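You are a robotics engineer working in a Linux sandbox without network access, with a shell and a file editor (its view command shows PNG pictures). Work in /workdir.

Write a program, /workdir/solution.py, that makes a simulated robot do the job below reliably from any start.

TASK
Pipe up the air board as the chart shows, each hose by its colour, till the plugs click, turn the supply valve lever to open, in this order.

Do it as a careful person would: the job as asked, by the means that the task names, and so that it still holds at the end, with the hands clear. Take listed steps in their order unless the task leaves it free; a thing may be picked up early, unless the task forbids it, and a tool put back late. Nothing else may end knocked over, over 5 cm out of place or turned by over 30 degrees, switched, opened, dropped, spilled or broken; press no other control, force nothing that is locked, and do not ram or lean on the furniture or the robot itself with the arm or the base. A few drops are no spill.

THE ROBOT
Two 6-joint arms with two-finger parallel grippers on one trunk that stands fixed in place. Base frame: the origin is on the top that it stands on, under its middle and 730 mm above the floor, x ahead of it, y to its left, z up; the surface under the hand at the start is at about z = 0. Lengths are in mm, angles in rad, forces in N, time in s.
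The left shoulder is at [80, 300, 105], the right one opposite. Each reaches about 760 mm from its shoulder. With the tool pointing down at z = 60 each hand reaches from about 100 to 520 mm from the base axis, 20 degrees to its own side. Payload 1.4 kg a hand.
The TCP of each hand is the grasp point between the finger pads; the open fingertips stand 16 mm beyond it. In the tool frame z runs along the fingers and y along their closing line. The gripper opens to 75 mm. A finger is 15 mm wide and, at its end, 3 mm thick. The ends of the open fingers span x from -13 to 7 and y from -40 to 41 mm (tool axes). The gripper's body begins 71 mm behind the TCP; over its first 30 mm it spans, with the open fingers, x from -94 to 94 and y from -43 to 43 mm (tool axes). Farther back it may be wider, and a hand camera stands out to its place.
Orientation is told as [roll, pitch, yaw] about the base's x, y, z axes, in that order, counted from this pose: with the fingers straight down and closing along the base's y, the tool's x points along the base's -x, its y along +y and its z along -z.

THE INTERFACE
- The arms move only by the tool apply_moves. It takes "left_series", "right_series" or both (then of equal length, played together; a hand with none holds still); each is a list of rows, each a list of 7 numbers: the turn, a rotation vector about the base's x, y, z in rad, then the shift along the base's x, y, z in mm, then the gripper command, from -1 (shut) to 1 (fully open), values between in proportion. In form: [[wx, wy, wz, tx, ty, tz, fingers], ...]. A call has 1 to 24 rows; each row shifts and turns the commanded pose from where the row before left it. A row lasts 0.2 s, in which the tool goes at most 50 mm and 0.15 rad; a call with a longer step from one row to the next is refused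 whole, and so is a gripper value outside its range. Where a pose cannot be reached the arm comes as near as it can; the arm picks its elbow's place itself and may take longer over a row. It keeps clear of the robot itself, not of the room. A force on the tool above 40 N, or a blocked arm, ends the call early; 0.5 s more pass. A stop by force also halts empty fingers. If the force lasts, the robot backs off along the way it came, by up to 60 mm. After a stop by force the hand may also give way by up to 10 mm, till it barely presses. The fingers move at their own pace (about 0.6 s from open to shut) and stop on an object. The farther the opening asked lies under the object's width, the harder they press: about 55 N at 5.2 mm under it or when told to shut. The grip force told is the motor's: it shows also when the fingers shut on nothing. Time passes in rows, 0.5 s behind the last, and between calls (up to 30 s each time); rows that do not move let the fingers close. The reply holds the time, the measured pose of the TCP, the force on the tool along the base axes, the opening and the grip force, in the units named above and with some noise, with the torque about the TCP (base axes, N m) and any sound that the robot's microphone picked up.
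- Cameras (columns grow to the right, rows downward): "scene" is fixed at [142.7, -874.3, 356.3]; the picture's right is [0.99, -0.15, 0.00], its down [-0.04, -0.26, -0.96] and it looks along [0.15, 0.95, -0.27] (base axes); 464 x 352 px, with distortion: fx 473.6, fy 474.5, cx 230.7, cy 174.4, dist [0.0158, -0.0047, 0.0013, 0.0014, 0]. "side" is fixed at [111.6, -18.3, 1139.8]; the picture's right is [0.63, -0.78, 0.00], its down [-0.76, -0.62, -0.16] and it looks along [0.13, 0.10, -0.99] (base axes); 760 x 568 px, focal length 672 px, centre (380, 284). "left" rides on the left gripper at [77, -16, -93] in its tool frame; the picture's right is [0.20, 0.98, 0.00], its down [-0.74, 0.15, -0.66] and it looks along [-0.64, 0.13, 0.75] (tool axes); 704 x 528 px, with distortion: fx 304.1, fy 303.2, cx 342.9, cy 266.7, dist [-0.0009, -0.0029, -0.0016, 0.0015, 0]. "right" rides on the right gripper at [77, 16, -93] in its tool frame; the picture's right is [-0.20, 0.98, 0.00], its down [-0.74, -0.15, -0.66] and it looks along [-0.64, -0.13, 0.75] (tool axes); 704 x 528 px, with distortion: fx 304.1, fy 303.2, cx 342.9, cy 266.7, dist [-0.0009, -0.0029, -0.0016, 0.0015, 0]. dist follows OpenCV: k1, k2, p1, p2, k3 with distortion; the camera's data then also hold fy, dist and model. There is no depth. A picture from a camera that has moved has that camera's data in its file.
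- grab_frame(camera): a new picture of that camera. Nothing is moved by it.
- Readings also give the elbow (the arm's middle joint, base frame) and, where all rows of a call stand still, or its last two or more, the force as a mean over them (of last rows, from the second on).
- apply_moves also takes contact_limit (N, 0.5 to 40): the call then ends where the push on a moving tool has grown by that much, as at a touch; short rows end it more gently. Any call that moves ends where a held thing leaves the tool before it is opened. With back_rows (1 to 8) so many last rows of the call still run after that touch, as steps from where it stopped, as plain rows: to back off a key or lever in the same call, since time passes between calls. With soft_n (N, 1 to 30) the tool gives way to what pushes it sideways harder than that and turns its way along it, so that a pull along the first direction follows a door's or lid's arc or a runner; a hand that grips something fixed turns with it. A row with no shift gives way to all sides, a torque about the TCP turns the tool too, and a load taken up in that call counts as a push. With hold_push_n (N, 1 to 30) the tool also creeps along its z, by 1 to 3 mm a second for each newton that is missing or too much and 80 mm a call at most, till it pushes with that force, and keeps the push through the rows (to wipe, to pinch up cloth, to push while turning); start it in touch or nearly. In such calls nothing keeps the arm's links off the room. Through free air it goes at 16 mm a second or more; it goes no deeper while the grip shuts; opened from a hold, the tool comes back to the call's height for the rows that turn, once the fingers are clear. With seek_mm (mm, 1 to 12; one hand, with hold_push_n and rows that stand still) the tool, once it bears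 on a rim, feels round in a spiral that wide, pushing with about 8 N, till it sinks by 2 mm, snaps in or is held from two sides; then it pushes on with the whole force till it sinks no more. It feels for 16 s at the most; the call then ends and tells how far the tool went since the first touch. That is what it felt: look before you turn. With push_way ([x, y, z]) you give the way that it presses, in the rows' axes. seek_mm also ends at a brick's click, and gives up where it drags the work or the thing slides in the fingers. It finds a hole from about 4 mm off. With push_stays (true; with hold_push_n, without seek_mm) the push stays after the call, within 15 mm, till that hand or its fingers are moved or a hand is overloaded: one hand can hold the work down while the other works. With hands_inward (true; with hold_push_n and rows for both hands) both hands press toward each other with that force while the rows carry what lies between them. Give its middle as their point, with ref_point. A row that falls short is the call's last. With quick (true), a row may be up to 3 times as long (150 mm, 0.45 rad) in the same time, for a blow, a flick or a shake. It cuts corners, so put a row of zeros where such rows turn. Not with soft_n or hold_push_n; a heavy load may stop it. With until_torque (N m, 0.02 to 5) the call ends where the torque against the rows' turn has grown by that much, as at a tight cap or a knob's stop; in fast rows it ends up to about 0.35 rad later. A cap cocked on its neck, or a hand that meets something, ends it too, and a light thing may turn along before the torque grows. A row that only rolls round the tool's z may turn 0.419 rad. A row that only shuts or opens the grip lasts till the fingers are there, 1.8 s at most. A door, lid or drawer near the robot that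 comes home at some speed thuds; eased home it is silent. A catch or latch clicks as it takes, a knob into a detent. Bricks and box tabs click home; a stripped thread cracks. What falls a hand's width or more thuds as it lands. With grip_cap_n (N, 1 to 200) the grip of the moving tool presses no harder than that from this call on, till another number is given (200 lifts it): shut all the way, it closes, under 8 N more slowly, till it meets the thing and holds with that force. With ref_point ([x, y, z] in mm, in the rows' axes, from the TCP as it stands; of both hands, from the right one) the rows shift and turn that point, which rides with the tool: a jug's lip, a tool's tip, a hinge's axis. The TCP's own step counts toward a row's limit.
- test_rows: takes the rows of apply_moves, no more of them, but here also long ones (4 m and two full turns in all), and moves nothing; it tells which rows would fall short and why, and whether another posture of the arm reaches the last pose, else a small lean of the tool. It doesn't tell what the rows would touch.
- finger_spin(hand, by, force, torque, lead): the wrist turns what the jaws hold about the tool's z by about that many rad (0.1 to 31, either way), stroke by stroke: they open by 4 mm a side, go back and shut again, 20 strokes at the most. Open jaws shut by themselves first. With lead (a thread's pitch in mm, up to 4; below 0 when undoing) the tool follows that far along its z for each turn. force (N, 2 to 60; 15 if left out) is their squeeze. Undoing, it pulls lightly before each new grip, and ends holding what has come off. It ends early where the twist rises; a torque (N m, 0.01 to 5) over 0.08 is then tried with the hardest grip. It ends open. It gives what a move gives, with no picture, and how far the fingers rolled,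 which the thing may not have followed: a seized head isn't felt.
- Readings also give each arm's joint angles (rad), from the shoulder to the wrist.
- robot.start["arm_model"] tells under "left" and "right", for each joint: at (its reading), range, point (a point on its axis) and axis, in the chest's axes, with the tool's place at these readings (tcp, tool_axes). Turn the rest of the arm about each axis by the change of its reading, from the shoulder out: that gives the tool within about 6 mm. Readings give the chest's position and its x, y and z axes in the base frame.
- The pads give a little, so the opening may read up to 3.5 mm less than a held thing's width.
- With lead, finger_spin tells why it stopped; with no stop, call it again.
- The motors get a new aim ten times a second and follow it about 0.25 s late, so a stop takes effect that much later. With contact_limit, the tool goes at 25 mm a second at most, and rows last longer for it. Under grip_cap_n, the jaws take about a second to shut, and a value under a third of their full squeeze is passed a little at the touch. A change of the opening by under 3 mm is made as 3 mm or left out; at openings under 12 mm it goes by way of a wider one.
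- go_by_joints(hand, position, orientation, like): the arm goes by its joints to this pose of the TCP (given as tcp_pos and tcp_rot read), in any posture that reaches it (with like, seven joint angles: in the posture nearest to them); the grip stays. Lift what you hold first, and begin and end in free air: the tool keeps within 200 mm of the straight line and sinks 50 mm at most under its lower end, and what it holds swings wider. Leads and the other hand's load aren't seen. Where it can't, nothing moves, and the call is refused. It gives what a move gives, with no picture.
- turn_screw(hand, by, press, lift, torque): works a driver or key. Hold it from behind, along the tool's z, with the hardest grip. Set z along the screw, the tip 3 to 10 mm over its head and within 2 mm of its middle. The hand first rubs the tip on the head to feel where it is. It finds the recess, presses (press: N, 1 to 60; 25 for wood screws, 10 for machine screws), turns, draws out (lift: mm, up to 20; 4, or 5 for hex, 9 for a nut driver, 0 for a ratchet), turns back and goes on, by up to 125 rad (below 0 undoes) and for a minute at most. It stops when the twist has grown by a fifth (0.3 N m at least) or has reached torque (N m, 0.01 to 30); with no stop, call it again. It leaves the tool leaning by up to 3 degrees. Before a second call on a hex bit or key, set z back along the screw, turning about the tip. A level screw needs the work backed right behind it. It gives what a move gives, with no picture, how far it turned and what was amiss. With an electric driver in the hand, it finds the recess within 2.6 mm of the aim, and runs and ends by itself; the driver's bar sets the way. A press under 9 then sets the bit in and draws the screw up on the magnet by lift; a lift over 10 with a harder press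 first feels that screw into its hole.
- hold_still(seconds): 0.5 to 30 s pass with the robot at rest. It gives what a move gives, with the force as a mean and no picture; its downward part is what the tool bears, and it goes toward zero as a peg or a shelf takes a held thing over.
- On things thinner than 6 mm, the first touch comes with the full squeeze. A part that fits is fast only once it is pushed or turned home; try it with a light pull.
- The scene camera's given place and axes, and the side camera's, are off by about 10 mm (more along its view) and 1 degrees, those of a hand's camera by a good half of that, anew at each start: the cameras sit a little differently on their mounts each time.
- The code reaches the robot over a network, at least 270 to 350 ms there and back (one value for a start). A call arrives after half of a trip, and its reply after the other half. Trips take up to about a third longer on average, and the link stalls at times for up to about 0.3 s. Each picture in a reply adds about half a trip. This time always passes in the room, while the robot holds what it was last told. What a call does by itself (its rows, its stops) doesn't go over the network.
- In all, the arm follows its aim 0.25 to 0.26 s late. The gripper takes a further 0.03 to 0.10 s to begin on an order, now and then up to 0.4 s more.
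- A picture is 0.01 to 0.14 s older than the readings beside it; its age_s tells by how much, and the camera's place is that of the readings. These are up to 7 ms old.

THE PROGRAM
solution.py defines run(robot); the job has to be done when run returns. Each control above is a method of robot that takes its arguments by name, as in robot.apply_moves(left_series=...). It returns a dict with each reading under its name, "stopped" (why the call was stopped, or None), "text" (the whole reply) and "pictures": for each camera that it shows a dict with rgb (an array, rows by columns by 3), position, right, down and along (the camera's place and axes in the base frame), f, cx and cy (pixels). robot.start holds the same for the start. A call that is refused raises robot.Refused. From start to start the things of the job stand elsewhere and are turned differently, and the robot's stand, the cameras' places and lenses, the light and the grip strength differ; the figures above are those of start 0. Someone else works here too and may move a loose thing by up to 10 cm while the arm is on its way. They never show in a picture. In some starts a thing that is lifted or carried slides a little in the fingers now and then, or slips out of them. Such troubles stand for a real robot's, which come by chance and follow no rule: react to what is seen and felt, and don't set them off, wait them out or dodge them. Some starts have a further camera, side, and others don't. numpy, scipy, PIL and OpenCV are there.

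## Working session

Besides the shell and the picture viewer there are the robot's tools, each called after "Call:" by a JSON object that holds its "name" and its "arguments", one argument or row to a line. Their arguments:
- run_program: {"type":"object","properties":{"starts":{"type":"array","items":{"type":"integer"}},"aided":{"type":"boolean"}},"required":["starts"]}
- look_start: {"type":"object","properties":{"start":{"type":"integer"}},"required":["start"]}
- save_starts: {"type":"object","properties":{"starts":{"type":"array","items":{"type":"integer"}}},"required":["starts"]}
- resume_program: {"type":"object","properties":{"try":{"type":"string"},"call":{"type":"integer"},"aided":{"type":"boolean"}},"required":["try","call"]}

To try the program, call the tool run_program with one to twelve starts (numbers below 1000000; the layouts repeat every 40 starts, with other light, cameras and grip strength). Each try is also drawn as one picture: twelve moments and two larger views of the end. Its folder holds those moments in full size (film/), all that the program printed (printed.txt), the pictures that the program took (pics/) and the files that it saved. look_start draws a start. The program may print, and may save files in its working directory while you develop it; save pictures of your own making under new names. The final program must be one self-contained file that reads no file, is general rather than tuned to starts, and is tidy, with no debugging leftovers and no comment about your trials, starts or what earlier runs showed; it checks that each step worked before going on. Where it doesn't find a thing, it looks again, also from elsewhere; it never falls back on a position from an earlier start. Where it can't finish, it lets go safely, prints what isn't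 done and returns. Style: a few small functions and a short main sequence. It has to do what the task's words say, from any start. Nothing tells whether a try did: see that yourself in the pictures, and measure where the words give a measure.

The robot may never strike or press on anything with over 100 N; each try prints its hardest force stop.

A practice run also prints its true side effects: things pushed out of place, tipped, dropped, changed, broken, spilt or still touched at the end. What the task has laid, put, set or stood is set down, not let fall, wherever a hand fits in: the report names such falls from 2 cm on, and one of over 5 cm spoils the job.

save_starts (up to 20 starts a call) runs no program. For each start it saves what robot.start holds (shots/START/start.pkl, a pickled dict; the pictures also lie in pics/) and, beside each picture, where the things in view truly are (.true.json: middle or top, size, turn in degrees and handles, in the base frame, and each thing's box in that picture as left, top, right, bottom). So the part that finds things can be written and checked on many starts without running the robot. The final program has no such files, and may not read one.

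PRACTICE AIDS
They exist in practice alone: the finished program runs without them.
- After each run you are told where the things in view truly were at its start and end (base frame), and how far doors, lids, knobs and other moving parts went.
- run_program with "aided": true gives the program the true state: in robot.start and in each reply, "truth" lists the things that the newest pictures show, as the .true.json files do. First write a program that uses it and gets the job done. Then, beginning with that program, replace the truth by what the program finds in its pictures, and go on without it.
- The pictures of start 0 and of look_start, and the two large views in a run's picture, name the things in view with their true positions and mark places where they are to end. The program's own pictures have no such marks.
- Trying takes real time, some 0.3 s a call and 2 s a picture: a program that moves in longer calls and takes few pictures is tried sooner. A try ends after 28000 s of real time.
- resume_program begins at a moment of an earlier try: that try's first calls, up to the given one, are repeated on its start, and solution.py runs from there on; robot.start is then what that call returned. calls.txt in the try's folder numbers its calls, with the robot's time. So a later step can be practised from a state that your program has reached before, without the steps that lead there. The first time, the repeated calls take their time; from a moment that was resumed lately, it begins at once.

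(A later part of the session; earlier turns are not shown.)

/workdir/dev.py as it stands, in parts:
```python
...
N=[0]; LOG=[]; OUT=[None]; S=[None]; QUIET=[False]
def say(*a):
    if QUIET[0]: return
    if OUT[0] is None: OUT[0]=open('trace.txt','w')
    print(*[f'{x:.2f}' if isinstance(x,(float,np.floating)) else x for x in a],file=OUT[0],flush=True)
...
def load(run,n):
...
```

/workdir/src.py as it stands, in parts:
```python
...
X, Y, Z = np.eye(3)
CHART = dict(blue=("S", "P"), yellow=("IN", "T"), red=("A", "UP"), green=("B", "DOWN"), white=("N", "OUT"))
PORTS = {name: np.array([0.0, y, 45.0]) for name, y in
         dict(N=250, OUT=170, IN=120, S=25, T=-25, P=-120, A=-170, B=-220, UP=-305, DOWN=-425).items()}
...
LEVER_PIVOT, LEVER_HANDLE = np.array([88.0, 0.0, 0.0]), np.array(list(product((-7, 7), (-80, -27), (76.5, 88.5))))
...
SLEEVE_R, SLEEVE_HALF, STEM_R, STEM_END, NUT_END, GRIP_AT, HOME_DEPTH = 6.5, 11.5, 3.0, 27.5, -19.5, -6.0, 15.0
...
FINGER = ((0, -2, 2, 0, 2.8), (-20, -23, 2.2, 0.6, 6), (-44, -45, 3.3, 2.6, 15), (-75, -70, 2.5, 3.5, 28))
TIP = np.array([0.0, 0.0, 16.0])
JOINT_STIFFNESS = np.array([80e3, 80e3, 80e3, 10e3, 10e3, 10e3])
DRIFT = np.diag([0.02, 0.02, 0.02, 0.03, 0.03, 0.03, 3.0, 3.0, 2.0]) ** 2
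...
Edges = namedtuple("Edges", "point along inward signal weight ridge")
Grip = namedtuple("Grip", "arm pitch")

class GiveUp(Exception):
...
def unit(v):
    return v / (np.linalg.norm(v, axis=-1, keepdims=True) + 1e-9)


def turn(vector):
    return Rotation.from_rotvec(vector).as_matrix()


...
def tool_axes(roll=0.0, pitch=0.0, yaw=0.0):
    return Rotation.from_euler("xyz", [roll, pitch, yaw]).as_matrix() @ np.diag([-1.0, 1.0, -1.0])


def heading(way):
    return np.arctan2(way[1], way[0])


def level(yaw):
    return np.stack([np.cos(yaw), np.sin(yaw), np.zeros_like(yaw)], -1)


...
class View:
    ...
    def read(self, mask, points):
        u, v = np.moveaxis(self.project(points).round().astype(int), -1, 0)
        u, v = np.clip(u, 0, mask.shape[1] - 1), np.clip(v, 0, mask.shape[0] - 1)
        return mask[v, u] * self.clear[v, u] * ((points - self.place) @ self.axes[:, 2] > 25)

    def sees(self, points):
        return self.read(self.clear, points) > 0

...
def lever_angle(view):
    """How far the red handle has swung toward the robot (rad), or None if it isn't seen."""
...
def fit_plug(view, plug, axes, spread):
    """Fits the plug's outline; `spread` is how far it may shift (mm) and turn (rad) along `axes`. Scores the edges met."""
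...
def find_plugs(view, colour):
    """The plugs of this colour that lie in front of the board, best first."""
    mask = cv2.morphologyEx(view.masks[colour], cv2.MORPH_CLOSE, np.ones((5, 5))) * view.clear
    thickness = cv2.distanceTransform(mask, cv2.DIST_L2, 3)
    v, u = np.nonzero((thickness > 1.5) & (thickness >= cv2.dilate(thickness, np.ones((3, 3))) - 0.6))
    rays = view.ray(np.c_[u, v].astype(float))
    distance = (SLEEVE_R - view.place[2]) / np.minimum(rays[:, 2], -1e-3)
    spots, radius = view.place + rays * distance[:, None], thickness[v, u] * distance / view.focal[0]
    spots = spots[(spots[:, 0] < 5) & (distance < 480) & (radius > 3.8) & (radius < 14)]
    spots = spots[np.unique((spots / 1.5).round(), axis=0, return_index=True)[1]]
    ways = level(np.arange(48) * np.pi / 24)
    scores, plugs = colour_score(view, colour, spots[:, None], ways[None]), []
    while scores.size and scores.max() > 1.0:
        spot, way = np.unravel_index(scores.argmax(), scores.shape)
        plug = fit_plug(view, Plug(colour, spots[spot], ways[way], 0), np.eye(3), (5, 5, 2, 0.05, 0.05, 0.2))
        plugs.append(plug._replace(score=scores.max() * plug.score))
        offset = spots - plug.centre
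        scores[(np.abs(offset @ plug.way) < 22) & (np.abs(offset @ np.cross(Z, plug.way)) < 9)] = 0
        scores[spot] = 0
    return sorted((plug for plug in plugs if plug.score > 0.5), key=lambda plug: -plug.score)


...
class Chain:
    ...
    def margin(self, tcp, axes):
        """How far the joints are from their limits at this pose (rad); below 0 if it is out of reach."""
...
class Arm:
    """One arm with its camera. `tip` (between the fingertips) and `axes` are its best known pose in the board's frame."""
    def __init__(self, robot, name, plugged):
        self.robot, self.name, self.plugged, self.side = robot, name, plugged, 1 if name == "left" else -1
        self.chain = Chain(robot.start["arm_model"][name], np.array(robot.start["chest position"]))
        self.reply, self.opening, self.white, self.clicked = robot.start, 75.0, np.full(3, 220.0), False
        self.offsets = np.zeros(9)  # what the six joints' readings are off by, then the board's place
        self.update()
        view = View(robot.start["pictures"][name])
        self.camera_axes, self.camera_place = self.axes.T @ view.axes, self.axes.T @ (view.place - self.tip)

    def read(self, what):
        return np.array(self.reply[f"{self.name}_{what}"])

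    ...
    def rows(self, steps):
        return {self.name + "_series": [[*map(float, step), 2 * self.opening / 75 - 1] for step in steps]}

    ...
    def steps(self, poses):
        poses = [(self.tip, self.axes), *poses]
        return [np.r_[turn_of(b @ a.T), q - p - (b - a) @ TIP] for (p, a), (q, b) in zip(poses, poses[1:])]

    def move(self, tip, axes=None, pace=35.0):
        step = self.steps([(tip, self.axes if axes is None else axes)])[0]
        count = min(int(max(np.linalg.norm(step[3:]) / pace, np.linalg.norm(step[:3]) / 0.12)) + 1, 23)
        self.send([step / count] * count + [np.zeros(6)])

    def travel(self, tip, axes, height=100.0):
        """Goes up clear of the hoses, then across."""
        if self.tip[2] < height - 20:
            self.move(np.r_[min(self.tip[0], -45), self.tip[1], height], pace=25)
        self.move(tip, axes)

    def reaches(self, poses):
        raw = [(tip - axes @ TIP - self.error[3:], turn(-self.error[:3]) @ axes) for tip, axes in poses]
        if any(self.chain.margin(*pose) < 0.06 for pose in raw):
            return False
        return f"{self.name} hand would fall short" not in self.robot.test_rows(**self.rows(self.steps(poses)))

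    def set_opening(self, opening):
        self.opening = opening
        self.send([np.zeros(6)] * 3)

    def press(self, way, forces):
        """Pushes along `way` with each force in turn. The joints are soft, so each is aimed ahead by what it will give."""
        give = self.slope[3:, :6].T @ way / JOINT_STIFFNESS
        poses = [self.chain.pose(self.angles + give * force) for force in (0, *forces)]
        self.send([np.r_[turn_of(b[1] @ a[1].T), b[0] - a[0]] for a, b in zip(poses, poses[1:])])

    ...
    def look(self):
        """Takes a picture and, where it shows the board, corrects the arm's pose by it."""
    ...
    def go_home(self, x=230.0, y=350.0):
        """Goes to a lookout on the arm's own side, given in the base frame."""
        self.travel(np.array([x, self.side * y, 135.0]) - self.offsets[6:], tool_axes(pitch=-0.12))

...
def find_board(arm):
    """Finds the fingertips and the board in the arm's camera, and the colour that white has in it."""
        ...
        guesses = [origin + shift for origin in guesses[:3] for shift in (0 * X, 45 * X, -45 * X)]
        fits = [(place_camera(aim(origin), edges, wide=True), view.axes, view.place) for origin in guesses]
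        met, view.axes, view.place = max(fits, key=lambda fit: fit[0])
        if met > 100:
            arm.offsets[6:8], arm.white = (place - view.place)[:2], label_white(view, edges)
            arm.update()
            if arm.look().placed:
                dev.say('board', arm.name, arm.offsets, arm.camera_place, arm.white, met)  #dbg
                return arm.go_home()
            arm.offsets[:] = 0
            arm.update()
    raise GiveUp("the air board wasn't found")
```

View /workdir/v/a.png

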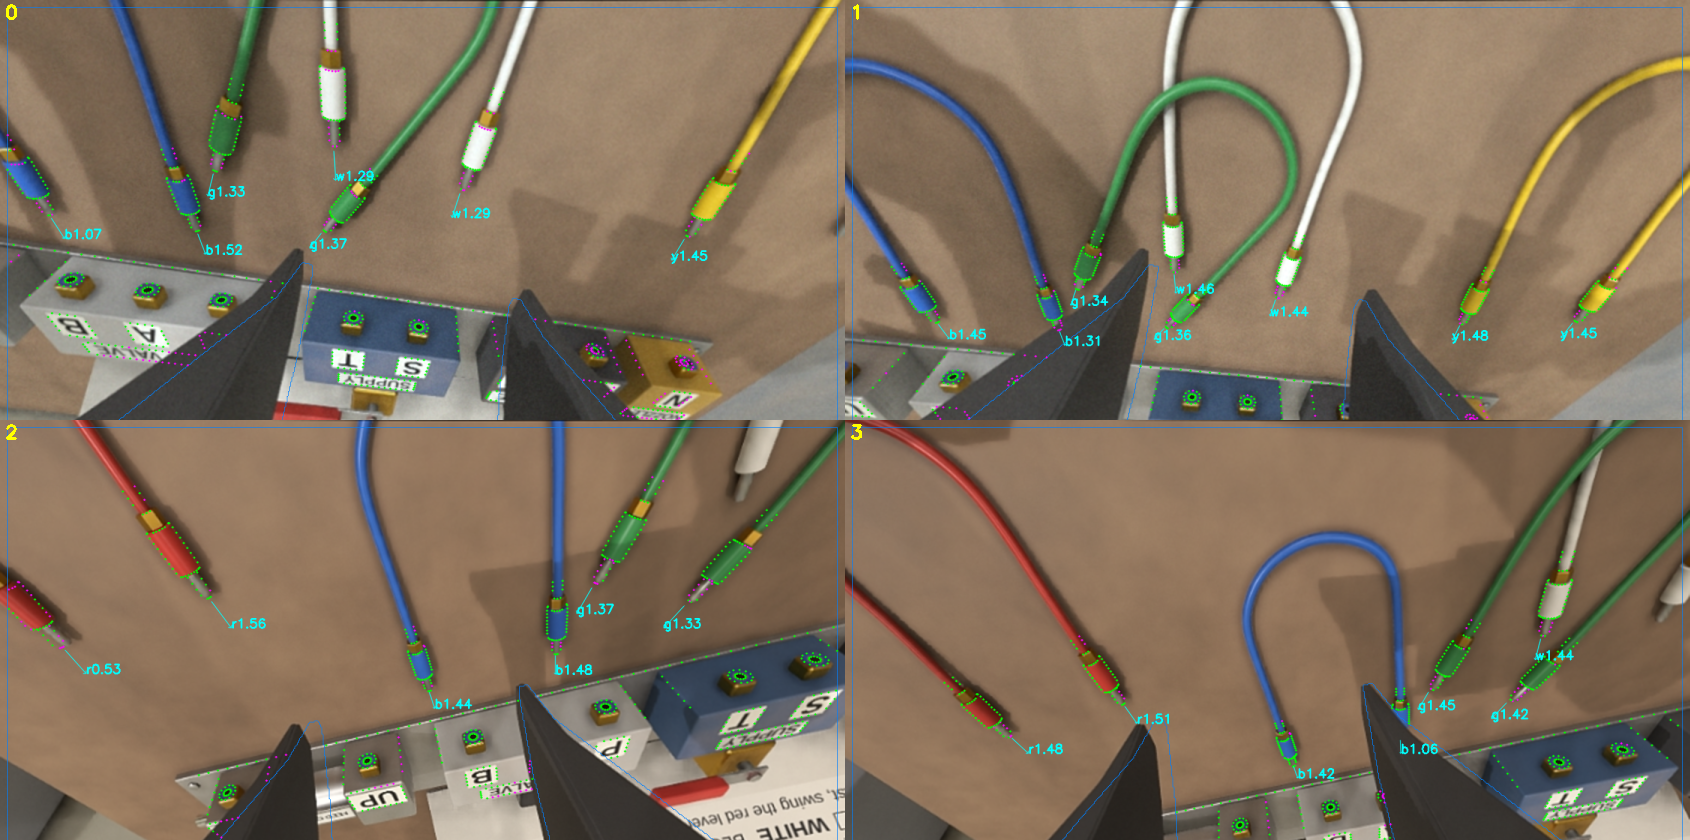

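```bash
cd /workdir && for r in 008 009 010 011 012; do echo "=== $r"; cat runs/${r}_start0/solution.py | cut -c1-200; done | head -230
```

```text
=== 008
import sys; sys.path.insert(0,'/workdir')
from dev import *
K=np.array([80,80,80,10,10,10.])*1000
org=np.array([428,130,0.])
def true_plug(robot,colour,near):
    T=robot.grab_frame(camera='side')['truth']
    T=T['things'] if isinstance(T,dict) else T
    P=[t for t in T if t['name']==colour+' hose plug']
    t=min(P,key=lambda t:np.linalg.norm(np.array(t['centre'])-org-near)); print(t)
    y=np.radians(t['yaw']+90); way=np.array([np.cos(y),np.sin(y),0]); c=np.array(t['centre'])-org-4*way; c[2]-=.5
    return c,way
def run(robot):
    a=Arm(robot,'left',org)
    vs=[]
    for p in ([-160,200,110],[-150,120,100]):
        a.move(np.array(p,float),tool_axes(0,-0.1,0)); vs.append(a.shoot())
    a.calibrate(vs); print(a.camera_place)
    v=a.look(True); st(a,'wide'); show(v,'wide')
    c,way=true_plug(robot,'white',np.array([-54,135,7]))
    S=np.diag([.01,.01,4,1000,1000,10])
    for attempt in range(3):
        R=tool_axes(0,-0.3,np.arctan2(way[1],way[0]))
        a.opening=32
        a.move(c+[0,0,45],R); v=a.look(); st(a,'above')
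        c,way,q=fit_plug(v,c,way,S,(6,4,3,2,2)); print(c,way,q); show(v,'above',[(c,way)])
        a.move(c+[0,0,12],R,pace=15); v=a.look(); st(a,'near')
        c,way,q=fit_plug(v,c,way,S,(6,4,3,2,2)); print(c,way,q); show(v,'near',[(c,way)])
        a.move(c+[1,0,-6.5],R,pace=6); v=a.look(); st(a,'down'); show(v,'down',[(c,way)])
        a.opening=0; a.send([np.zeros(6)]*3); v=a.look(); st(a,'shut')
        hc,hw=a.axes.T@(c-a.tip)*[1,0,1],unit(a.axes.T@way*[1,0,1]); print('in hand',hc,hw)
        a.move(a.tip+[-10,0,45],pace=15); st(a,'lift')
        if a.read('width')>8: break
        c,way=true_plug(robot,'white',c)
    def inhand(tag):
        v=a.look(); st(a,tag)
        T=np.kron(np.eye(2),a.axes); S=T@np.diag([.1,1,.1,100,30,100])@T.T
        c,way,q=fit_plug(v,a.tip+a.axes@hc,a.axes@hw,S,(5,3,2,2)); print('    hand',a.axes.T@(c-a.tip),a.axes.T@way,round(q,2),'stem tip',c+way*STEM_END,'way',way,np.round(v.score)); show(v,tag,[(c,wa
        return c,way
    port=np.array([0,250,45.])
    def servo(goal,tol=0.8):
        for k in range(8):
            c,way=inhand('pre'); e=goal-(c+way*STEM_END)
            if np.abs(e[1:]).max()<tol and abs(e[0])<2 and k: break
            sw=np.cross(way,X) if k<2 else np.zeros(3); R=turn(sw)@a.axes
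            a.move(goal-R@a.axes.T@(c+way*STEM_END-a.tip),R,pace=15)
    servo(port-6*X)
    a.send([[0,0,0,4,0,0]]*4+[np.zeros(6)]); inhand('in')
    ang=lambda: a.read('joint angles')[a.chain.used]
    q0=ang(); t0,R0,J=a.chain.pose(q0); qc=q0.copy(); rows=[]
    for k in range(12):
        dq=J.T@np.r_[0,0,0,2,0,0]/K
        t1,R1,_=a.chain.pose(qc); qc=qc+dq; t2,R2,_=a.chain.pose(qc)
        row=np.r_[turn_of(R2@R1.T),t2-t1]; rows.append(row)
        r=a.send([row/2]*2+[np.zeros(6)]*2); inhand('push'); print('   q-q0',1000*(ang()-q0),'qc-q',1000*(qc-ang()),'tau',J.T@np.r_[1000*a.read('torque'),a.read('mean force')]/1000)
        if 'click' in r['text'] or r['stopped']: print({k:v for k,v in r.items() if not k.startswith(('left','right','text','truth'))}); break
    if not r['stopped']: a.send([-r for r in rows[::-1]]+[np.zeros(6)]); inhand('relax')
    a.send([[0,0,0,-4,0,0]]*4+[np.zeros(6)]); inhand('pull')
    a.send([[0,0,0,4,0,0]]*3+[np.zeros(6)]); inhand('relax')
    a.opening=25; a.send([np.zeros(6)]*3); inhand('open')
    a.move(a.tip+[-20,0,40]); v=a.look(); show(v,'after')
=== 009
import sys; sys.path.insert(0,'/workdir')
from dev import *
def run(robot):
    a=revive(robot,0,'left',[428,130,0],[69.31,-13.54,-108.1],[-2.76,-0.14,-0.61],[-1.17,0.07,-0.53])
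    hc,hw=np.array([.7,0,-6.1]),np.array([-.955,0,.296])
    def inhand(tag):
        v=a.look(); st(a,tag)
        T=np.kron(np.eye(2),a.axes); S=T@np.diag([.1,1,.1,100,30,100])@T.T
        c,way,q=fit_plug(v,a.tip+a.axes@hc,a.axes@hw,S,(5,3,2,2)); print('    hand',a.axes.T@(c-a.tip),a.axes.T@way,round(q,2),'stem tip',c+way*STEM_END,'way',way,np.round(v.score)); show(v,tag,[(c,wa
        return c,way
    inhand('start')
    for f in (10,18,25):
        r=a.send([np.zeros(6)]*15,hold_push_n=f,push_way=[1,0,0],push_stays=True); print(r['text'].split('chest axes')[1]); inhand(f'push{f}')
=== 010
import sys; sys.path.insert(0,'/workdir')
from dev import *
K=np.array([80,80,80,10,10,10.])*1000
def run(robot):
    a=revive(robot,0,'left',[428,130,0],[69.31,-13.54,-108.1],[-2.76,-0.14,-0.61],[-1.17,0.07,-0.53])
    hc,hw=np.array([.7,0,-6.1]),np.array([-.955,0,.296])
    def inhand(tag):
        v=a.look(); st(a,tag)
        T=np.kron(np.eye(2),a.axes); S=T@np.diag([.1,1,.1,100,30,100])@T.T
        c,way,q=fit_plug(v,a.tip+a.axes@hc,a.axes@hw,S,(5,3,2,2)); print('       stem tip',c+way*STEM_END,'way',way,'T',a.read('torque')); show(v,tag,[(c,way)])
        return c,way
    inhand('start')
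    ang=lambda: a.read('joint angles')[a.chain.used]
    q0=ang(); t0,R0,J=a.chain.pose(q0); qc=[q0.copy()]
    def load(*ws,rest=2):
        rows=[]
        for w in ws:
            t1,R1,_=a.chain.pose(qc[0]); qc[0]=q0+J.T@np.array(w,float)/K; t2,R2,_=a.chain.pose(qc[0])
            row=np.r_[turn_of(R2@R1.T),t2-t1]; n=int(max(np.linalg.norm(row[:3])/.1,np.linalg.norm(row[3:])/25))+1
            rows+=[row/n]*n
        return a.send(rows+[np.zeros(6)]*rest)
    load([0,0,0,10,0,0]); inhand('10')
    for w in ([0,300,0,10,0,0],[0,-300,0,10,0,0],[0,0,300,10,0,0],[0,0,-300,10,0,0],[0,0,0,10,0,4],[0,0,0,10,0,-4],[0,0,0,10,4,0],[0,0,0,10,-4,0],[0,0,0,14,0,0],[0,-300,0,14,0,0],[0,300,0,14,0,0],[0,0
        r=load(w); inhand(str(w).replace(' ',''))
        if r['stopped']: break
=== 011
import sys; sys.path.insert(0,'/workdir')
from dev import *
K=np.array([80,80,80,10,10,10.])*1000
def run(robot):
    a=revive(robot,0,'left',[428,130,0],[69.31,-13.54,-108.1],[-2.76,-0.14,-0.61],[-1.17,0.07,-0.53])
    hc,hw=np.array([.7,0,-6.1]),np.array([-.955,0,.296])
    def inhand(tag):
        v=a.look(); st(a,tag)
        T=np.kron(np.eye(2),a.axes); S=T@np.diag([.1,1,.1,100,30,100])@T.T
        c,way,q=fit_plug(v,a.tip+a.axes@hc,a.axes@hw,S,(5,3,2,2)); print('       stem tip',c+way*STEM_END,'way',way,'T',a.read('torque')); show(v,tag,[(c,way)])
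        return c,way
    inhand('start')
    ang=lambda: a.read('joint angles')[a.chain.used]
    q0=ang(); t0,R0,J=a.chain.pose(q0); qc=[q0.copy()]
    def load(*ws,rest=2):
        rows=[]
        for w in ws:
            t1,R1,_=a.chain.pose(qc[0]); qc[0]=q0+J.T@np.array(w,float)/K; t2,R2,_=a.chain.pose(qc[0])
            row=np.r_[turn_of(R2@R1.T),t2-t1]; n=int(max(np.linalg.norm(row[:3])/.1,np.linalg.norm(row[3:])/25))+1
            rows+=[row/n]*n
        return a.send(rows+[np.zeros(6)]*rest)
    load([0,0,0,12,0,0]); inhand('12')
    for f,n in ((20,-0.2),(25,-0.12),(30,-0.12)):
        r=a.send([[0,n/12,0,0,0,0]]*12+[np.zeros(6)]*3,hold_push_n=f,push_way=[1,0,0],push_stays=True); print(r['text'].split('chest axes')[1]); inhand(f'push{f}')
        if r['stopped']: break
=== 012
import sys; sys.path.insert(0,'/workdir')
from dev import *
K=np.array([80,80,80,10,10,10.])*1000
org=np.array([428,130,0.])
def true_plug(robot,colour,near):
    T=robot.grab_frame(camera='side')['truth']
    T=T['things'] if isinstance(T,dict) else T
    P=[t for t in T if t['name']==colour+' hose plug']
    t=min(P,key=lambda t:np.linalg.norm(np.array(t['centre'])-org-near))
    y=np.radians(t['yaw']+90); way=np.array([np.cos(y),np.sin(y),0]); c=np.array(t['centre'])-org-4*way; c[2]-=.5
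    return c,way
def run(robot):
    a=Arm(robot,'left',org)
    vs=[]
    for p in ([-160,200,110],[-150,120,100]):
        a.move(np.array(p,float),tool_axes(0,-0.1,0)); vs.append(a.shoot())
    a.calibrate(vs)
    v=a.look(True)
    c,way=true_plug(robot,'white',np.array([-54,135,7]))
    S=np.diag([.01,.01,4,1000,1000,10])
    for attempt in range(3):
        R=tool_axes(0,-0.3,np.arctan2(way[1],way[0]))
        a.opening=32
        a.move(c+[0,0,45]-5*way,R); v=a.look()
        c,way,q=fit_plug(v,c,way,S,(6,4,3,2,2))
        a.move(c+[0,0,12]-5*way,R,pace=15); v=a.look()
        c,way,q=fit_plug(v,c,way,S,(6,4,3,2,2))
        a.move(c+[0,0,-6.5]-5*way,R,pace=6); v=a.look()
        a.opening=0; a.send([np.zeros(6)]*3); v=a.look(); st(a,'shut')
        hc,hw=a.axes.T@(c-a.tip)*[1,0,1],unit(a.axes.T@way*[1,0,1]); print('in hand',hc,hw)
        a.move(a.tip+[-10,0,45],pace=15); st(a,'lift')
        if a.read('width')>8: break
        c,way=true_plug(robot,'white',c)
    def inhand(tag):
        v=a.look(); st(a,tag)
        T=np.kron(np.eye(2),a.axes); S=T@np.diag([.1,1,.1,100,30,100])@T.T
        c,way,q=fit_plug(v,a.tip+a.axes@hc,a.axes@hw,S,(5,3,2,2)); print('    hand',a.axes.T@(c-a.tip),a.axes.T@way,round(q,2),'stem tip',c+way*STEM_END,'way',way,np.round(v.score)); show(v,tag,[(c,wa
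        return c,way
    port=np.array([0,250,45.])
    def servo(goal,tol=0.8):
        for k in range(8):
            c,way=inhand('pre'); e=goal-(c+way*STEM_END)
            if np.abs(e[1:]).max()<tol and abs(e[0])<2 and k: break
            sw=np.cross(way,X) if k<2 else np.zeros(3); R=turn(sw)@a.axes
            a.move(goal-R@a.axes.T@(c+way*STEM_END-a.tip),R,pace=15)
    servo(port-6*X)
    a.send([[0,0,0,4,0,0]]*4+[np.zeros(6)]); inhand('in')
    ang=lambda: a.read('joint angles')[a.chain.used]
    q0=ang(); t0,R0,J=a.chain.pose(q0)
    def rows(fs):
        P=[a.chain.pose(q0+J[3]*f/K) for f in fs]
        return [np.r_[turn_of(q[1]@p[1].T),q[0]-p[0]] for p,q in zip(P,P[1:])]
    r=a.send(rows([0,3,6,9,13,17,21,25,28,28,24,20,16,12,8,4,0,0])); print(r['text']); inhand('pulse')
```

```bash
cd /workdir && cat runs/012_start0/printed.txt | cut -c1-200 | head -80; cat runs/014_start0/calls.txt | head -20 | cut -c1-200
```

```text
shut t 16.1 tip [-60.83 134.68   1.04] rpy [ -0.06 -17.31   6.33] err [-2.71 -0.4  -0.81] [-0.74  0.2  -0.89] F [-1.24, 0.04, 2.52] w 11.9 55.0 
in hand [-5.15  0.   -4.23] [-0.96 -0.    0.29]
lift t 18.7 tip [-74.19 135.6   35.14] rpy [  0.23 -15.99   6.08] err [-2.71 -0.4  -0.81] [-0.74  0.2  -0.89] F [-0.5  0.1 -1.9] w 11.9 55.0 
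pre t 18.7 tip [-74.16 136.29  34.96] rpy [  0.28 -15.85   6.32] err [-2.68  0.29 -0.98] [-0.71  0.34 -0.64] F [-0.5  0.1 -1.9] w 11.9 55.0 
    hand [-4.81 -0.05 -4.33] [-0.96 -0.01  0.27] 0.85 stem tip [-43.37 139.39  40.49] way [0.99 0.1  0.  ] [115. 123.]
pre t 22.3 tip [-35.99 246.83  45.76] rpy [  0.16 -17.44   1.15] err [-2.37 -1.66 -0.78] [-1.1  -0.05 -0.68] F [-2.7 -1.3 -0.5] w 11.9 54.6 
    hand [-5.31 -0.01 -3.72] [-0.96 -0.01  0.26] 0.79 stem tip [ -4.57 247.21  51.9 ] way [1.   0.01 0.04] [154. 177.]
pre t 24.3 tip [-37.34 249.64  39.77] rpy [ -0.01 -15.31   0.43] err [-2.16 -1.85 -0.7 ] [-1.17 -0.02 -0.7 ] F [-2.4 -1.2 -0.8] w 11.9 55.1 
    hand [-4.98 -0.05 -4.09] [-0.96 -0.01  0.27] 0.81 stem tip [ -6.12 249.62  44.86] way [ 1.   -0.   -0.01] [162. 169.]
in t 26.8 tip [-29.33 251.46  40.53] rpy [ -0.42 -13.92   0.45] err [-2.98 -0.64 -0.54] [-1.29 -0.01 -0.56] F [-4.6 -0.7 -1.2] w 11.9 55.1 
    hand [-4.89 -0.03 -4.22] [-0.96 -0.01  0.27] 0.83 stem tip [  1.89 251.46  44.91] way [ 1.   -0.   -0.03] [152. 165.]
time: 30.2
left_tcp_pos: [410.1, 379.8, 56.5]
left_tcp_rot: [0.005, -0.286, 0.01]
left_contact_force: [-0.9, -0.3, -3.2]
left_torque: [0.01, 0.06, -0.04]
left_width: 11.9
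left_finger_force: 55.3
left_joint angles: [-0.225, 0.262, 0.0, 1.791, 0.806, 1.517, -0.206]
left_elbow: [147.0, 319.8, 359.9]
right_tcp_pos: [398.7, -295.8, 125.4]
right_tcp_rot: [0.007, 0.028, 0.005]
right_contact_force: [0.9, 0.4, 0.2]
right_torque: [-0.02, 0.05, 0.01]
right_width: 75.1
right_finger_force: 0.0
right_joint angles: [0.009, 0.464, 0.0, 1.255, 1.452, 1.564, 0.003]
right_elbow: [198.0, -299.0, 341.0]
left joints allow a turn about the tool's z of: [1.92, -2.269]
chest position: [0.2, 0.1, 105.1]
chest axes: [[1.0, -0.0003, 0.0], [0.0003, 1.0, 0.0], [0.0, 0.0, 1.0]]
heard: snap
stops so far: 1
stopped in row 10 (left hand): the arm was blocked; the commanded pose is now the measured one
pulse t 30.2 tip [-15.57 250.17  39.88] rpy [ -0.93 -16.61   0.44] err [-2.18  0.25 -1.27] [-1.17 -0.23 -0.48] F [-0.9 -0.3 -3.2] w 11.9 55.3 ['heard: snap', 'stops so far: 1', 'stopped in row 10 (lef
    hand [-5.01  0.   -3.89] [-0.96 -0.01  0.27] 0.73 stem tip [ 15.62 250.18  45.54] way [ 1.   -0.    0.02] [137. 155.]
1 2.0 s apply_moves
2 2.4 s grab_frame
3 4.3 s apply_moves
4 4.7 s grab_frame
5 5.4 s grab_frame
6 6.6 s grab_frame
7 8.6 s apply_moves
8 9.0 s grab_frame
9 11.1 s apply_moves
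10 11.5 s grab_frame
11 13.8 s apply_moves
12 14.1 s grab_frame
13 16.1 s apply_moves
14 16.5 s grab_frame
15 18.7 s apply_moves
16 19.2 s grab_frame
17 22.3 s apply_moves
18 22.8 s grab_frame
19 24.3 s apply_moves
20 24.7 s grab_frame
```

```bash
cd /workdir && python - <<'E'
import json,pickle,numpy as np
T=[t for c in ('side','scene') for t in json.load(open(f'shots/0/pics/000_{c}.true.json'))['things']]
seen=set()
for t in T:
    if t['name'] not in seen and 'plug' not in t['name']:
        seen.add(t['name']); print({k:v for k,v in t.items() if k!='box'})
s=pickle.load(open('shots/0/start.pkl','rb')); print(s['arm_model']['left']['range'], s['arm_model']['left']['point'])
E
```

```text
{'name': 'yellow air hose', 'centre': [176.0, 254.0, 5.0], 'corners': [[241.0, 187.0, 9.0], [265.0, 290.0, 7.0], [140.0, 297.0, 3.0], [123.0, 229.0, 4.0]], 'top_z': 9.0}
{'name': 'white air hose', 'centre': [279.0, 204.0, 4.0], 'corners': [[238.0, 164.0, 3.0], [363.0, 163.0, 7.0], [352.0, 263.0, 7.0], [230.0, 234.0, 3.0]], 'top_z': 7.0}
{'name': 'green air hose', 'centre': [267.0, 16.0, 4.0], 'corners': [[225.0, -25.0, 3.0], [351.0, -26.0, 7.0], [339.0, 74.0, 7.0], [217.0, 46.0, 3.0]], 'top_z': 7.0}
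{'name': 'blue air hose', 'centre': [186.0, 4.0, 8.0], 'corners': [[237.0, -73.0, 9.0], [275.0, 9.0, 8.0], [159.0, 56.0, 8.0], [130.0, -8.0, 6.0]], 'top_z': 9.0}
{'name': 'red air hose', 'centre': [244.0, -99.0, 4.0], 'corners': [[280.0, -185.0, 7.0], [337.0, -103.0, 7.0], [227.0, -44.0, 3.0], [186.0, -102.0, 3.0]], 'top_z': 7.0}
{'name': 'supply valve lever', 'centre': [516.0, 83.0, 81.0], 'handles': [[516.0, 72.0, 83.0]], 'moves': 'turns', 'axis': [0.0, 0.0, -1.0], 'pivot': [516.0, 130.0, 78.0], 'now': 0.0, 'shut_open': [0.0, 90.0]}
[[-2.58309, 3.01942], [-1.53589, 2.05949], [0.0, 0.0], [0.03491, 3.05433], [-1.53589, 1.53589], [0.03491, 3.10669], [-2.05949, 2.05949]] [[60.0, 300.0, -40.9], [80.0, 299.8, 0.0], [80.0, 299.8, 0.0], [193.9, 298.8, 238.2], [445.3, 296.5, 258.8], [483.6, 296.2, 184.1], [443.5, 296.2, 149.5]]
```

View /workdir/start0/pics/000_scene.png

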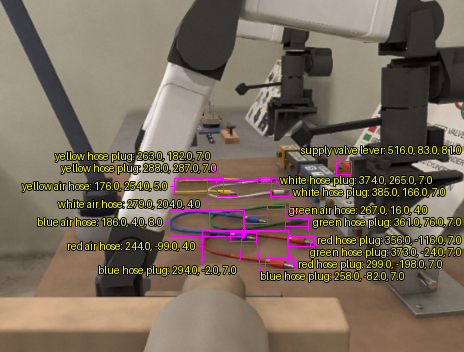

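```bash
cd /workdir && python - <<'E'
s=open('src.py').read()
s=s.replace('''CHART = dict(blue=("S", "P"), yellow=("IN", "T"), red=("A", "UP"), green=("B", "DOWN"), white=("N", "OUT"))''',
'''CHART = dict(green=("B", "DOWN"), blue=("S", "P"), red=("A", "UP"), white=("N", "OUT"), yellow=("IN", "T"))''')
s=s.replace('''Grip = namedtuple("Grip", "arm pitch")''','''Grip = namedtuple("Grip", "arm pitch reversed")''')
s=s.replace('''    spots = spots[(spots[:, 0] < 5) & (distance < 480) & (radius > 3.8) & (radius < 14)]
''','''    spots = spots[(spots[:, 0] < 5) & (np.abs(spots[:, 1] + 100) < 480) & (distance < 480) & (radius > 3.8) & (radius < 14)]
''')
s=s.replace('''        plugs.append(plug._replace(score=scores.max() * plug.score))
''','''        whole = view.sees(plug.centre + np.outer((-28, 0, 20), plug.way)).all()
        plugs.append(plug._replace(score=scores.max() * plug.score * (1.0 if whole else 0.7)))
''')
s=s.replace('''        self.offsets = np.zeros(9)''','''        self.held = None  # the held plug, in the tool's axes from the tip
        self.offsets = np.zeros(9)''')
s=s.replace('''                return arm.go_home()
''','''                arm.opening = NARROW
                return arm.go_home()
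''')
s=s.replace('''TIP = np.array([0.0, 0.0, 16.0])
''','''TIP, NARROW = np.array([0.0, 0.0, 16.0]), 28.0
LOOKOUTS = (((230, 130), (230, 350)), ((310, 130), (310, 370)), ((270, 20), (270, 240), (270, 470)))
''')
s+='''

# ---- Choosing what to do ----

def survey(arms, wanted):
    """Looks over the table till the wanted number of loose plugs of each colour is seen. Returns them, and the views."""
    views, sighted = [], []
    for row in LOOKOUTS:
        for arm in arms:
            for lookout in row:
                arm.go_home(*lookout)
                views.append(arm.look())
                found = [plug for colour in wanted for plug in find_plugs(views[-1], colour)]
                dev.plugs(views[-1], found, 'seen')  #dbg
                sighted += found
            if row is not LOOKOUTS[0]:
                arm.go_home()
        plugs = []
        for plug in sorted(sighted, key=lambda plug: -plug.score):
            same = [other for other in plugs if other.colour == plug.colour]
            if len(same) < wanted[plug.colour] and all(np.linalg.norm(other.centre - plug.centre) > 16 for other in same):
                plugs.append(plug)
        if sum(plug.score > 0.85 for plug in plugs) == sum(wanted.values()):
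            break
    return plugs, views


def clutter(views, centre, way, lengths, widths):
    """The share of these places around a plug's pose in which every view of them shows a hose or plug."""
    points = np.array([centre + s * way + t * np.cross(Z, way) for s, t in product(lengths, widths)])
    seen = np.sum([view.sees(points) for view in views], axis=0)
    taken = np.sum([view.read(view.masks["any"], points) for view in views], axis=0)
    return np.where(seen > 0, taken == seen, 0.5).mean()


def grip_pose(plug, grip, height=-SLEEVE_R):
    """The hand's pose that holds the plug, or with a height, that hovers over it."""
    axes = tool_axes(pitch=grip.pitch, yaw=heading(plug.way) + np.pi * grip.reversed)
    return plug.centre + GRIP_AT * plug.way + (height + 0.5) * Z, axes


def can_carry(grip, plug, centre, way):
    goal = plug._replace(centre=centre, way=way)
    return grip.arm.reaches([grip_pose(plug, grip, 70), grip_pose(plug, grip), grip_pose(goal, grip, 40), grip_pose(goal, grip)])


def direct_grip(arms, plug, port):
    """A grip that takes the plug all the way into the port. The fingers must lean back to clear the port."""
    arms = sorted(arms, key=lambda arm: -arm.side * (plug.centre[1] + PORTS[port][1] + 2 * arm.offsets[7]))
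    grips = (Grip(arm, pitch, False) for pitch in (-0.3, -0.42, -0.22) for arm in arms)
    return next((grip for grip in grips if can_carry(grip, plug, PORTS[port] - 5 * X, X)), None)


def plan_relay(arms, views, plug, port):
    """A grip and a free place on the table for the plug, from which it can be taken into the port."""
    spots = [plug._replace(centre=np.array([x, y, SLEEVE_R]), way=X) for x in range(-150, -59, 15) for y in range(-470, 300, 15)]

    def cost(spot):
        return (600 * clutter(views, spot.centre, X, range(-30, 31, 5), range(-24, 25, 3))
                + np.linalg.norm(spot.centre - plug.centre) / 10 + abs(spot.centre[0] + 100) / 10)

    def suits(grip, spot):
        return grip.arm.chain.margin(*grip.arm.raw(*grip_pose(spot, grip))) > 0.15

    grips = [Grip(arm, pitch, back) for back in (False, True) for pitch in (-0.3, -0.1, 0.1, 0.3, -0.5) for arm in arms]
    grips = [grip for grip in grips if grip.arm.reaches([grip_pose(plug, grip, 70), grip_pose(plug, grip)])]
    takers = [Grip(arm, -0.3, False) for arm in arms]
    takers = [grip for grip in takers if suits(grip, plug._replace(centre=PORTS[port], way=X))]
    spots = [spot for spot in sorted(spots, key=cost) if np.linalg.norm(spot.centre - plug.centre) < 300]
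    for yaw, spot in product((0.0, 0.8, -0.8, 1.4, -1.4), spots[:200]):
        spot = spot._replace(way=level(yaw))
        if any(suits(taker, spot) for taker in takers):
            for grip in grips:
                if suits(grip, spot) and can_carry(grip, plug, spot.centre, spot.way) and direct_grip(arms, spot, port):
                    return grip, spot
    return None, None


def rank_jobs(plugs, views, plugged, misses):
    """Pairs the loose plugs with their ports, those first that are easiest to take and leave the others free."""
    jobs = []
    for rank, (colour, ports) in enumerate(CHART.items()):
        ports = [port for port in ports if port not in plugged]
        ends = sorted((plug for plug in plugs if plug.colour == colour), key=lambda plug: -plug.centre[1])
        middle = np.mean([PORTS[port][1] for port in CHART[colour]])
        for plug, port in zip(ends, ports):
            leads = (PORTS[port][1] - middle) * (middle - np.mean([end.centre[1] for end in ends])) > 0
            crowd = clutter(views, plug.centre, plug.way, range(-14, 9, 2), (-17, -14, -11, 11, 14, 17))
            missed = sum(np.linalg.norm(plug.centre - place) < 20 for place in misses)
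            cost = rank - 5 * (len(ports) == 1) - 0.5 * leads + 4 * crowd + 3 * missed + 10 * (plug.score < 0.85)
            dev.say('  job', colour, port, plug.centre, 'yaw', np.degrees(heading(plug.way)), 'q', plug.score, 'crowd', crowd, 'cost', cost)  #dbg
            jobs.append((cost, plug, port))
    return [job[1:] for job in sorted(jobs, key=lambda job: job[0])]


# ---- Handling a plug ----

def holds(arm):
    return 10.0 < arm.read("width") < 14.5


def let_go(arm):
    arm.set_opening(NARROW)
    arm.held = None
    arm.move(arm.tip + 50 * Z - 10 * unit(arm.axes[:, 2] * [1, 1, 0]), pace=15)


def pick(plug, grip):
    """Takes the plug by the back of its sleeve and lifts it."""
    arm = grip.arm
    arm.travel(*grip_pose(plug, grip, 70))
    view = arm.look()
    near = [other for other in find_plugs(view, plug.colour) if np.linalg.norm(other.centre - plug.centre) < 25 and other.way @ plug.way > 0.8]
    dev.plugs(view, near, 'near')  #dbg
    if not near:
        return False
    plug = near[0]
    for height in (30, 10, 10, 10):
        arm.move(*grip_pose(plug, grip, height), pace=15)
        view = arm.look()
        plug = fit_plug(view, plug, np.eye(3), (5, 5, 1.5, 0.1, 0.1, 0.2))
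        dev.plugs(view, [plug], 'over')  #dbg
        if plug.score < 0.4:
            return False
        if height == 10 and np.linalg.norm((grip_pose(plug, grip)[0] - arm.tip)[:2]) < 2.5:
            break
    arm.move(*grip_pose(plug, grip), pace=6)
    view = arm.look()
    plug = fit_plug(view, plug, np.eye(3), (5, 5, 1.5, 0.1, 0.1, 0.2))
    dev.plugs(view, [plug], 'down')  #dbg
    arm.set_opening(0.0)
    arm.held = plug._replace(centre=(plug.centre - arm.tip) @ arm.axes * [1, 0, 1], way=unit(plug.way @ arm.axes * [1, 0, 1]))
    dev.say('  held', arm.held.centre, 100 * arm.held.way, 'width', float(arm.read("width")))  #dbg
    if holds(arm):
        arm.move(arm.tip + 30 * Z, pace=10)
    if not holds(arm):
        let_go(arm)
    return arm.held is not None


def see_held(arm):
    """The held plug's pose, by a new picture."""
    view, held = arm.look(), arm.held
    slides = (0, -3, 3, -7, 7)
    guesses = [held._replace(centre=arm.tip + arm.axes @ (held.centre + s * held.way), way=arm.axes @ held.way) for s in slides]
    fits = [fit_plug(view, guess, np.array([guess.way, arm.axes[:, 1], np.cross(guess.way, arm.axes[:, 1])]).T, (4, 0.7, 1.5, 0.1, 0.2, 0.07))
            for guess in guesses]
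    plug = max(zip(fits, slides), key=lambda fit: fit[0].score - 0.01 * abs(fit[1]))[0]
    arm.held = held._replace(centre=held.centre + held.way * ((plug.centre - guesses[0].centre) @ guesses[0].way))
    dev.plugs(view, [plug], 'held')  #dbg
    dev.say('      in hand', (plug.centre - arm.tip) @ arm.axes, 100 * plug.way @ arm.axes, 'stem', stem_end(plug))  #dbg
    return plug


def stem_end(plug):
    return plug.centre + STEM_END * plug.way


def move_held(arm, plug, stem, way, pace=15.0):
    """Moves the hand so that the plug's stem ends at `stem` and points along `way`."""
    swing = turn(np.cross(plug.way, way))
    arm.move(stem + swing @ (arm.tip - stem_end(plug)), swing @ arm.axes, pace)


def carry(grip, goal):
    """Takes the held plug over the other hoses to just above the goal."""
    arm = grip.arm
    tip, axes = grip_pose(goal, grip)
    arm.move(np.r_[min(arm.tip[0], -70), arm.tip[1], 65.0], pace=15)
    if holds(arm):
        arm.move(np.r_[min(tip[0], -70), tip[1], 65.0], axes, pace=20)
    return holds(arm)


def set_down(grip, spot):
    if holds(grip.arm):
        grip.arm.move(*grip_pose(spot, grip, 12), pace=15)
        grip.arm.look()
        grip.arm.move(*grip_pose(spot, grip, 1 - SLEEVE_R), pace=6)
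    let_go(grip.arm)


def line_up(arm, mouth):
    """Brings the stem's end just before the mouth, in line with it."""
    for _ in range(10):
        if not holds(arm):
            return False
        plug = see_held(arm)
        gap, off = mouth[0] - stem_end(plug)[0], np.linalg.norm((mouth - stem_end(plug))[1:])
        if gap < 5 and off < 1.0:
            break
        move_held(arm, plug, mouth - X * np.clip(min(gap / 2.5, 3 * off), 2.5, 12), X if gap > 6 else plug.way)
    return holds(arm)


def load(arm, force):
    """Presses the plug toward the board with up to this force, and eases off again."""
    rise = np.linspace(0, force, 9)[1:]
    arm.press(X, [*rise, force, *rise[-2::-1], 0, 0])


def plug_in(arm, port):
    """Feeds the stem into the port and presses till it clicks home."""
    for nudge in (0 * Z, 0 * Z, 1.5 * Z, -1.5 * Z, 1.5 * Y, -1.5 * Y):
        if not line_up(arm, PORTS[port] + nudge):
            return False
        arm.plugged.add(port)
        arm.clicked = False
        arm.move(arm.tip + 9 * X, pace=3)
        load(arm, 10)
        depth = stem_end(see_held(arm))[0]
        if depth > 4:
            for force in (26, 30, 34, 34):
                load(arm, force)
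                depth = stem_end(see_held(arm))[0]
                if arm.clicked and depth > HOME_DEPTH - 3:
                    return True
        arm.plugged.discard(port)
        arm.move(arm.tip - (depth + 16) * X, pace=6)
    return False


def connect(arms, views, plug, port):
    """One step toward having this plug in this port. Returns whether it got anywhere."""
    grip = direct_grip(arms, plug, port)
    grip, spot = (grip, None) if grip else plan_relay(arms, views, plug, port)
    dev.say('CONNECT', plug.colour, port, plug.centre, grip and (grip.arm.name, grip.pitch, grip.reversed), spot)  #dbg
    if not grip:
        return False
    done = pick(plug, grip) and carry(grip, spot or plug._replace(centre=PORTS[port] - 60 * X, way=X))
    if done and not spot:
        done = plug_in(grip.arm, port)
    if grip.arm.held and port in grip.arm.plugged:
        let_go(grip.arm)
    elif grip.arm.held:
        set_down(grip, spot or plug._replace(centre=np.r_[-90, grip.arm.tip[1], SLEEVE_R], way=X))
    dev.note('CONNECT', plug.colour, port, grip, spot, done)  #dbg
    grip.arm.go_home()
    return done


def pipe_up(arms, plugged):
    misses = []
    for _ in range(40):
        wanted = {colour: len(set(ports) - plugged) for colour, ports in CHART.items() if set(ports) - plugged}
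        if not wanted:
            return
        plugs, views = survey(arms, wanted)
        for plug, port in rank_jobs(plugs, views, plugged, misses)[:1]:
            if not connect(arms, views, plug, port):
                misses.append(plug.centre)
        if len(misses) > 5:  #dbg
            break  #dbg
    raise GiveUp("not all hoses could be plugged in")


# ---- The lever ----

def open_lever(arms):
    """Draws the handle round with the shut fingers, in strokes that grow firmer till it moves."""
    def pose(arm, angle, gap, height):
        reach = LEVER_PIVOT + arm.offsets[6:] - [60, 300 * arm.side, 0]
        return LEVER_PIVOT + np.array([9 + gap, -66, height]) @ turn(angle * Z), tool_axes(pitch=-0.4, yaw=heading(reach))

    arms = sorted(arms, key=lambda arm: -arm.side * (arm.offsets[7] - 50))
    arm = next((arm for arm in arms if arm.reaches([pose(arm, 0, 12, 115), pose(arm, 0, 12, 73), pose(arm, 1.6, 0, 73)])), None)
    if not arm:
        raise GiveUp("the lever is out of reach")
    arm.opening = 0.0
    arm.travel(*pose(arm, 0, -60, 125))
    angle, force = lever_angle(arm.look()), 4.0
    dev.say('LEVER', arm.name, angle)  #dbg
    arm.move(*pose(arm, angle, 10, 110), pace=15)
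    arm.look()
    arm.move(*pose(arm, angle, 10, 74), pace=10)
    arm.look()
    for _ in range(30):
        arm.move(*pose(arm, angle, -2, 74), pace=6)
        rise = np.linspace(0, force, 6)[1:]
        arm.press(-X @ turn((angle + 0.1) * Z), [*rise, force, *rise[-2::-1], 0, 0])
        before, angle = angle, lever_angle(arm.look())
        dev.say('  lever', force, angle and np.degrees(angle))  #dbg
        angle = before if angle is None else angle
        if angle > 1.5 and angle - before < 0.02:
            break
        force = min(force + 3 * (angle - before < 0.1), 34)
    arm.move(*pose(arm, angle, 8, 76), pace=10)
    arm.move(*pose(arm, angle, 8, 125), pace=15)
    arm.opening = NARROW
    arm.go_home()
    dev.note('LEVER', arm.name, np.degrees(angle), force)  #dbg
    if angle < 1.5:
        raise GiveUp("the lever didn't go all the way")


def run(robot):
    plugged = set()
    arms = [Arm(robot, name, plugged) for name in ("left", "right")]
    try:
        for arm in arms:
            find_board(arm)
        pipe_up(arms, plugged)
        open_lever(arms)
        print("All hoses are plugged in and the supply valve is open.")
    except GiveUp as reason:
        print(f"Not done: {reason}. Ports left open: {sorted(set(PORTS) - plugged)}; the supply valve isn't open.")
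'''
s=s.replace('''    def reaches(self, poses):
        raw = [(tip - axes @ TIP - self.error[3:], turn(-self.error[:3]) @ axes) for tip, axes in poses]
        if any(self.chain.margin(*pose) < 0.06 for pose in raw):
''','''    def raw(self, tip, axes):
        return tip - axes @ TIP - self.error[3:], turn(-self.error[:3]) @ axes

    def reaches(self, poses):
        if any(self.chain.margin(*self.raw(*pose)) < 0.06 for pose in poses):
''')
s=s.replace('''        return f"{self.name} hand would fall short" not in self.robot.test_rows(**self.rows(self.steps(poses)))''',
'''        answer = self.robot.test_rows(**self.rows(self.steps(poses)))
        dev.say('    test', self.name, str({k: v for k, v in answer.items() if k not in ('text', 'truth', 'pictures')})[:300])  #dbg
        return f"{self.name} hand would fall short" not in answer''')
open('src.py','w').write(s)
d=open('dev.py').read()
d+='''
import time
T0=time.time()
def note(*a):
    def f(x):
        if hasattr(x,'pitch'): return f'{x.arm.name[0]}{x.pitch}{"R" if x.reversed else ""} t={x.arm.reply["time"]:.0f} v{N[0]}'
        if hasattr(x,'centre'): return f'relay{x.centre[:2]}'
        return '' if x is None else f'{x:.1f}' if isinstance(x,float) else str(x)
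    s=' '.join(f(x) for x in a); say('NOTE',s,'real %.0f'%(time.time()-T0))
'''
open('dev.py','w').write(d)
open('build.py','w').write('''import sys,re
s=open('/workdir/src.py').read()
if sys.argv[1:]==['clean']:
    s=''.join(l for l in s.splitlines(True) if not l.rstrip().endswith('#dbg'))
else:
    s=s.replace('import dev  #dbg',"import sys; sys.path.insert(0,'/workdir'); import dev")
    if sys.argv[1:]: s+='\\n'+open(sys.argv[1]).read()
open('/workdir/solution.py','w').write(s); compile(s,'solution.py','exec'); print(len(s.splitlines()),'lines')
''')
E
python build.py
```

```text
829 lines
```

Call:
{"name": "run_program", "arguments": {
  "starts": [0]
}}

```text
start 0: the program ran to its end; ended at 1913 s after 1114 calls; force stops 6, the hardest at 47 N; side effects: none; picture: runs/015_start0/film.png
truly, at the start (base frame, mm): yellow air hose middle [176.0, 254.0, 5.0]; yellow hose plug middle [288.0, 287.0, 7.0], turned -98.0 degrees; yellow hose plug middle [263.0, 182.0, 7.0], turned -103.0 degrees; white air hose middle [279.0, 204.0, 4.0]; white hose plug middle [374.0, 265.0, 7.0], turned -84.0 degrees; white hose plug middle [385.0, 166.0, 7.0], turned -83.0 degrees; green air hose middle [267.0, 16.0, 4.0]; green hose plug middle [361.0, 76.0, 7.0], turned -85.0 degrees; green hose plug middle [373.0, -24.0, 7.0], turned -84.0 degrees; blue air hose middle [186.0, 4.0, 8.0]; blue hose plug middle [294.0, -2.0, 7.0], turned -120.0 degrees; blue hose plug middle [258.0, -82.0, 7.0], turned -115.0 degrees; red air hose middle [244.0, -99.0, 4.0]; red hose plug middle [356.0, -116.0, 7.0], turned -125.0 degrees; red hose plug middle [299.0, -198.0, 7.0], turned -125.0 degrees; supply valve lever middle [516.0, 83.0, 81.0], turned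 to 0.0 degrees (shut 0.0, open 90.0)
truly, at the end (base frame, mm): yellow air hose middle [320.0, 177.0, 32.0]; yellow hose plug middle [419.0, 250.0, 45.0], turned -90.0 degrees; yellow hose plug middle [417.0, 105.0, 45.0], turned -91.0 degrees; white air hose middle [358.0, 305.0, 66.0]; white hose plug middle [419.0, 380.0, 45.0], turned -89.0 degrees; white hose plug middle [419.0, 300.0, 45.0], turned -90.0 degrees; green air hose middle [354.0, -159.0, 48.0]; green hose plug middle [419.0, -90.0, 45.0], turned -89.0 degrees; green hose plug middle [419.0, -294.0, 45.0], turned -92.0 degrees; blue air hose middle [321.0, 82.0, 32.0]; blue hose plug middle [418.0, 155.0, 45.0], turned -89.0 degrees; blue hose plug middle [419.0, 10.0, 45.0], turned -90.0 degrees; red air hose middle [319.0, -122.0, 28.0]; red hose plug middle [411.0, -42.0, 44.0], turned -83.0 degrees; red hose plug middle [419.0, -175.0, 45.0], turned -90.0 degrees; supply valve lever middle [516.0, 83.0, 81.0], turned to 0.0 degrees (shut 0.0, open 90.0)
truly, parts that move: supply valve lever turns from 0 (shut) to 90 (open) degrees: 0 at the start, 0 to 0 on the way, 0 at the end
Not done: not all hoses could be plugged in. Ports left open: ['A', 'T']; the supply valve isn't open.
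```

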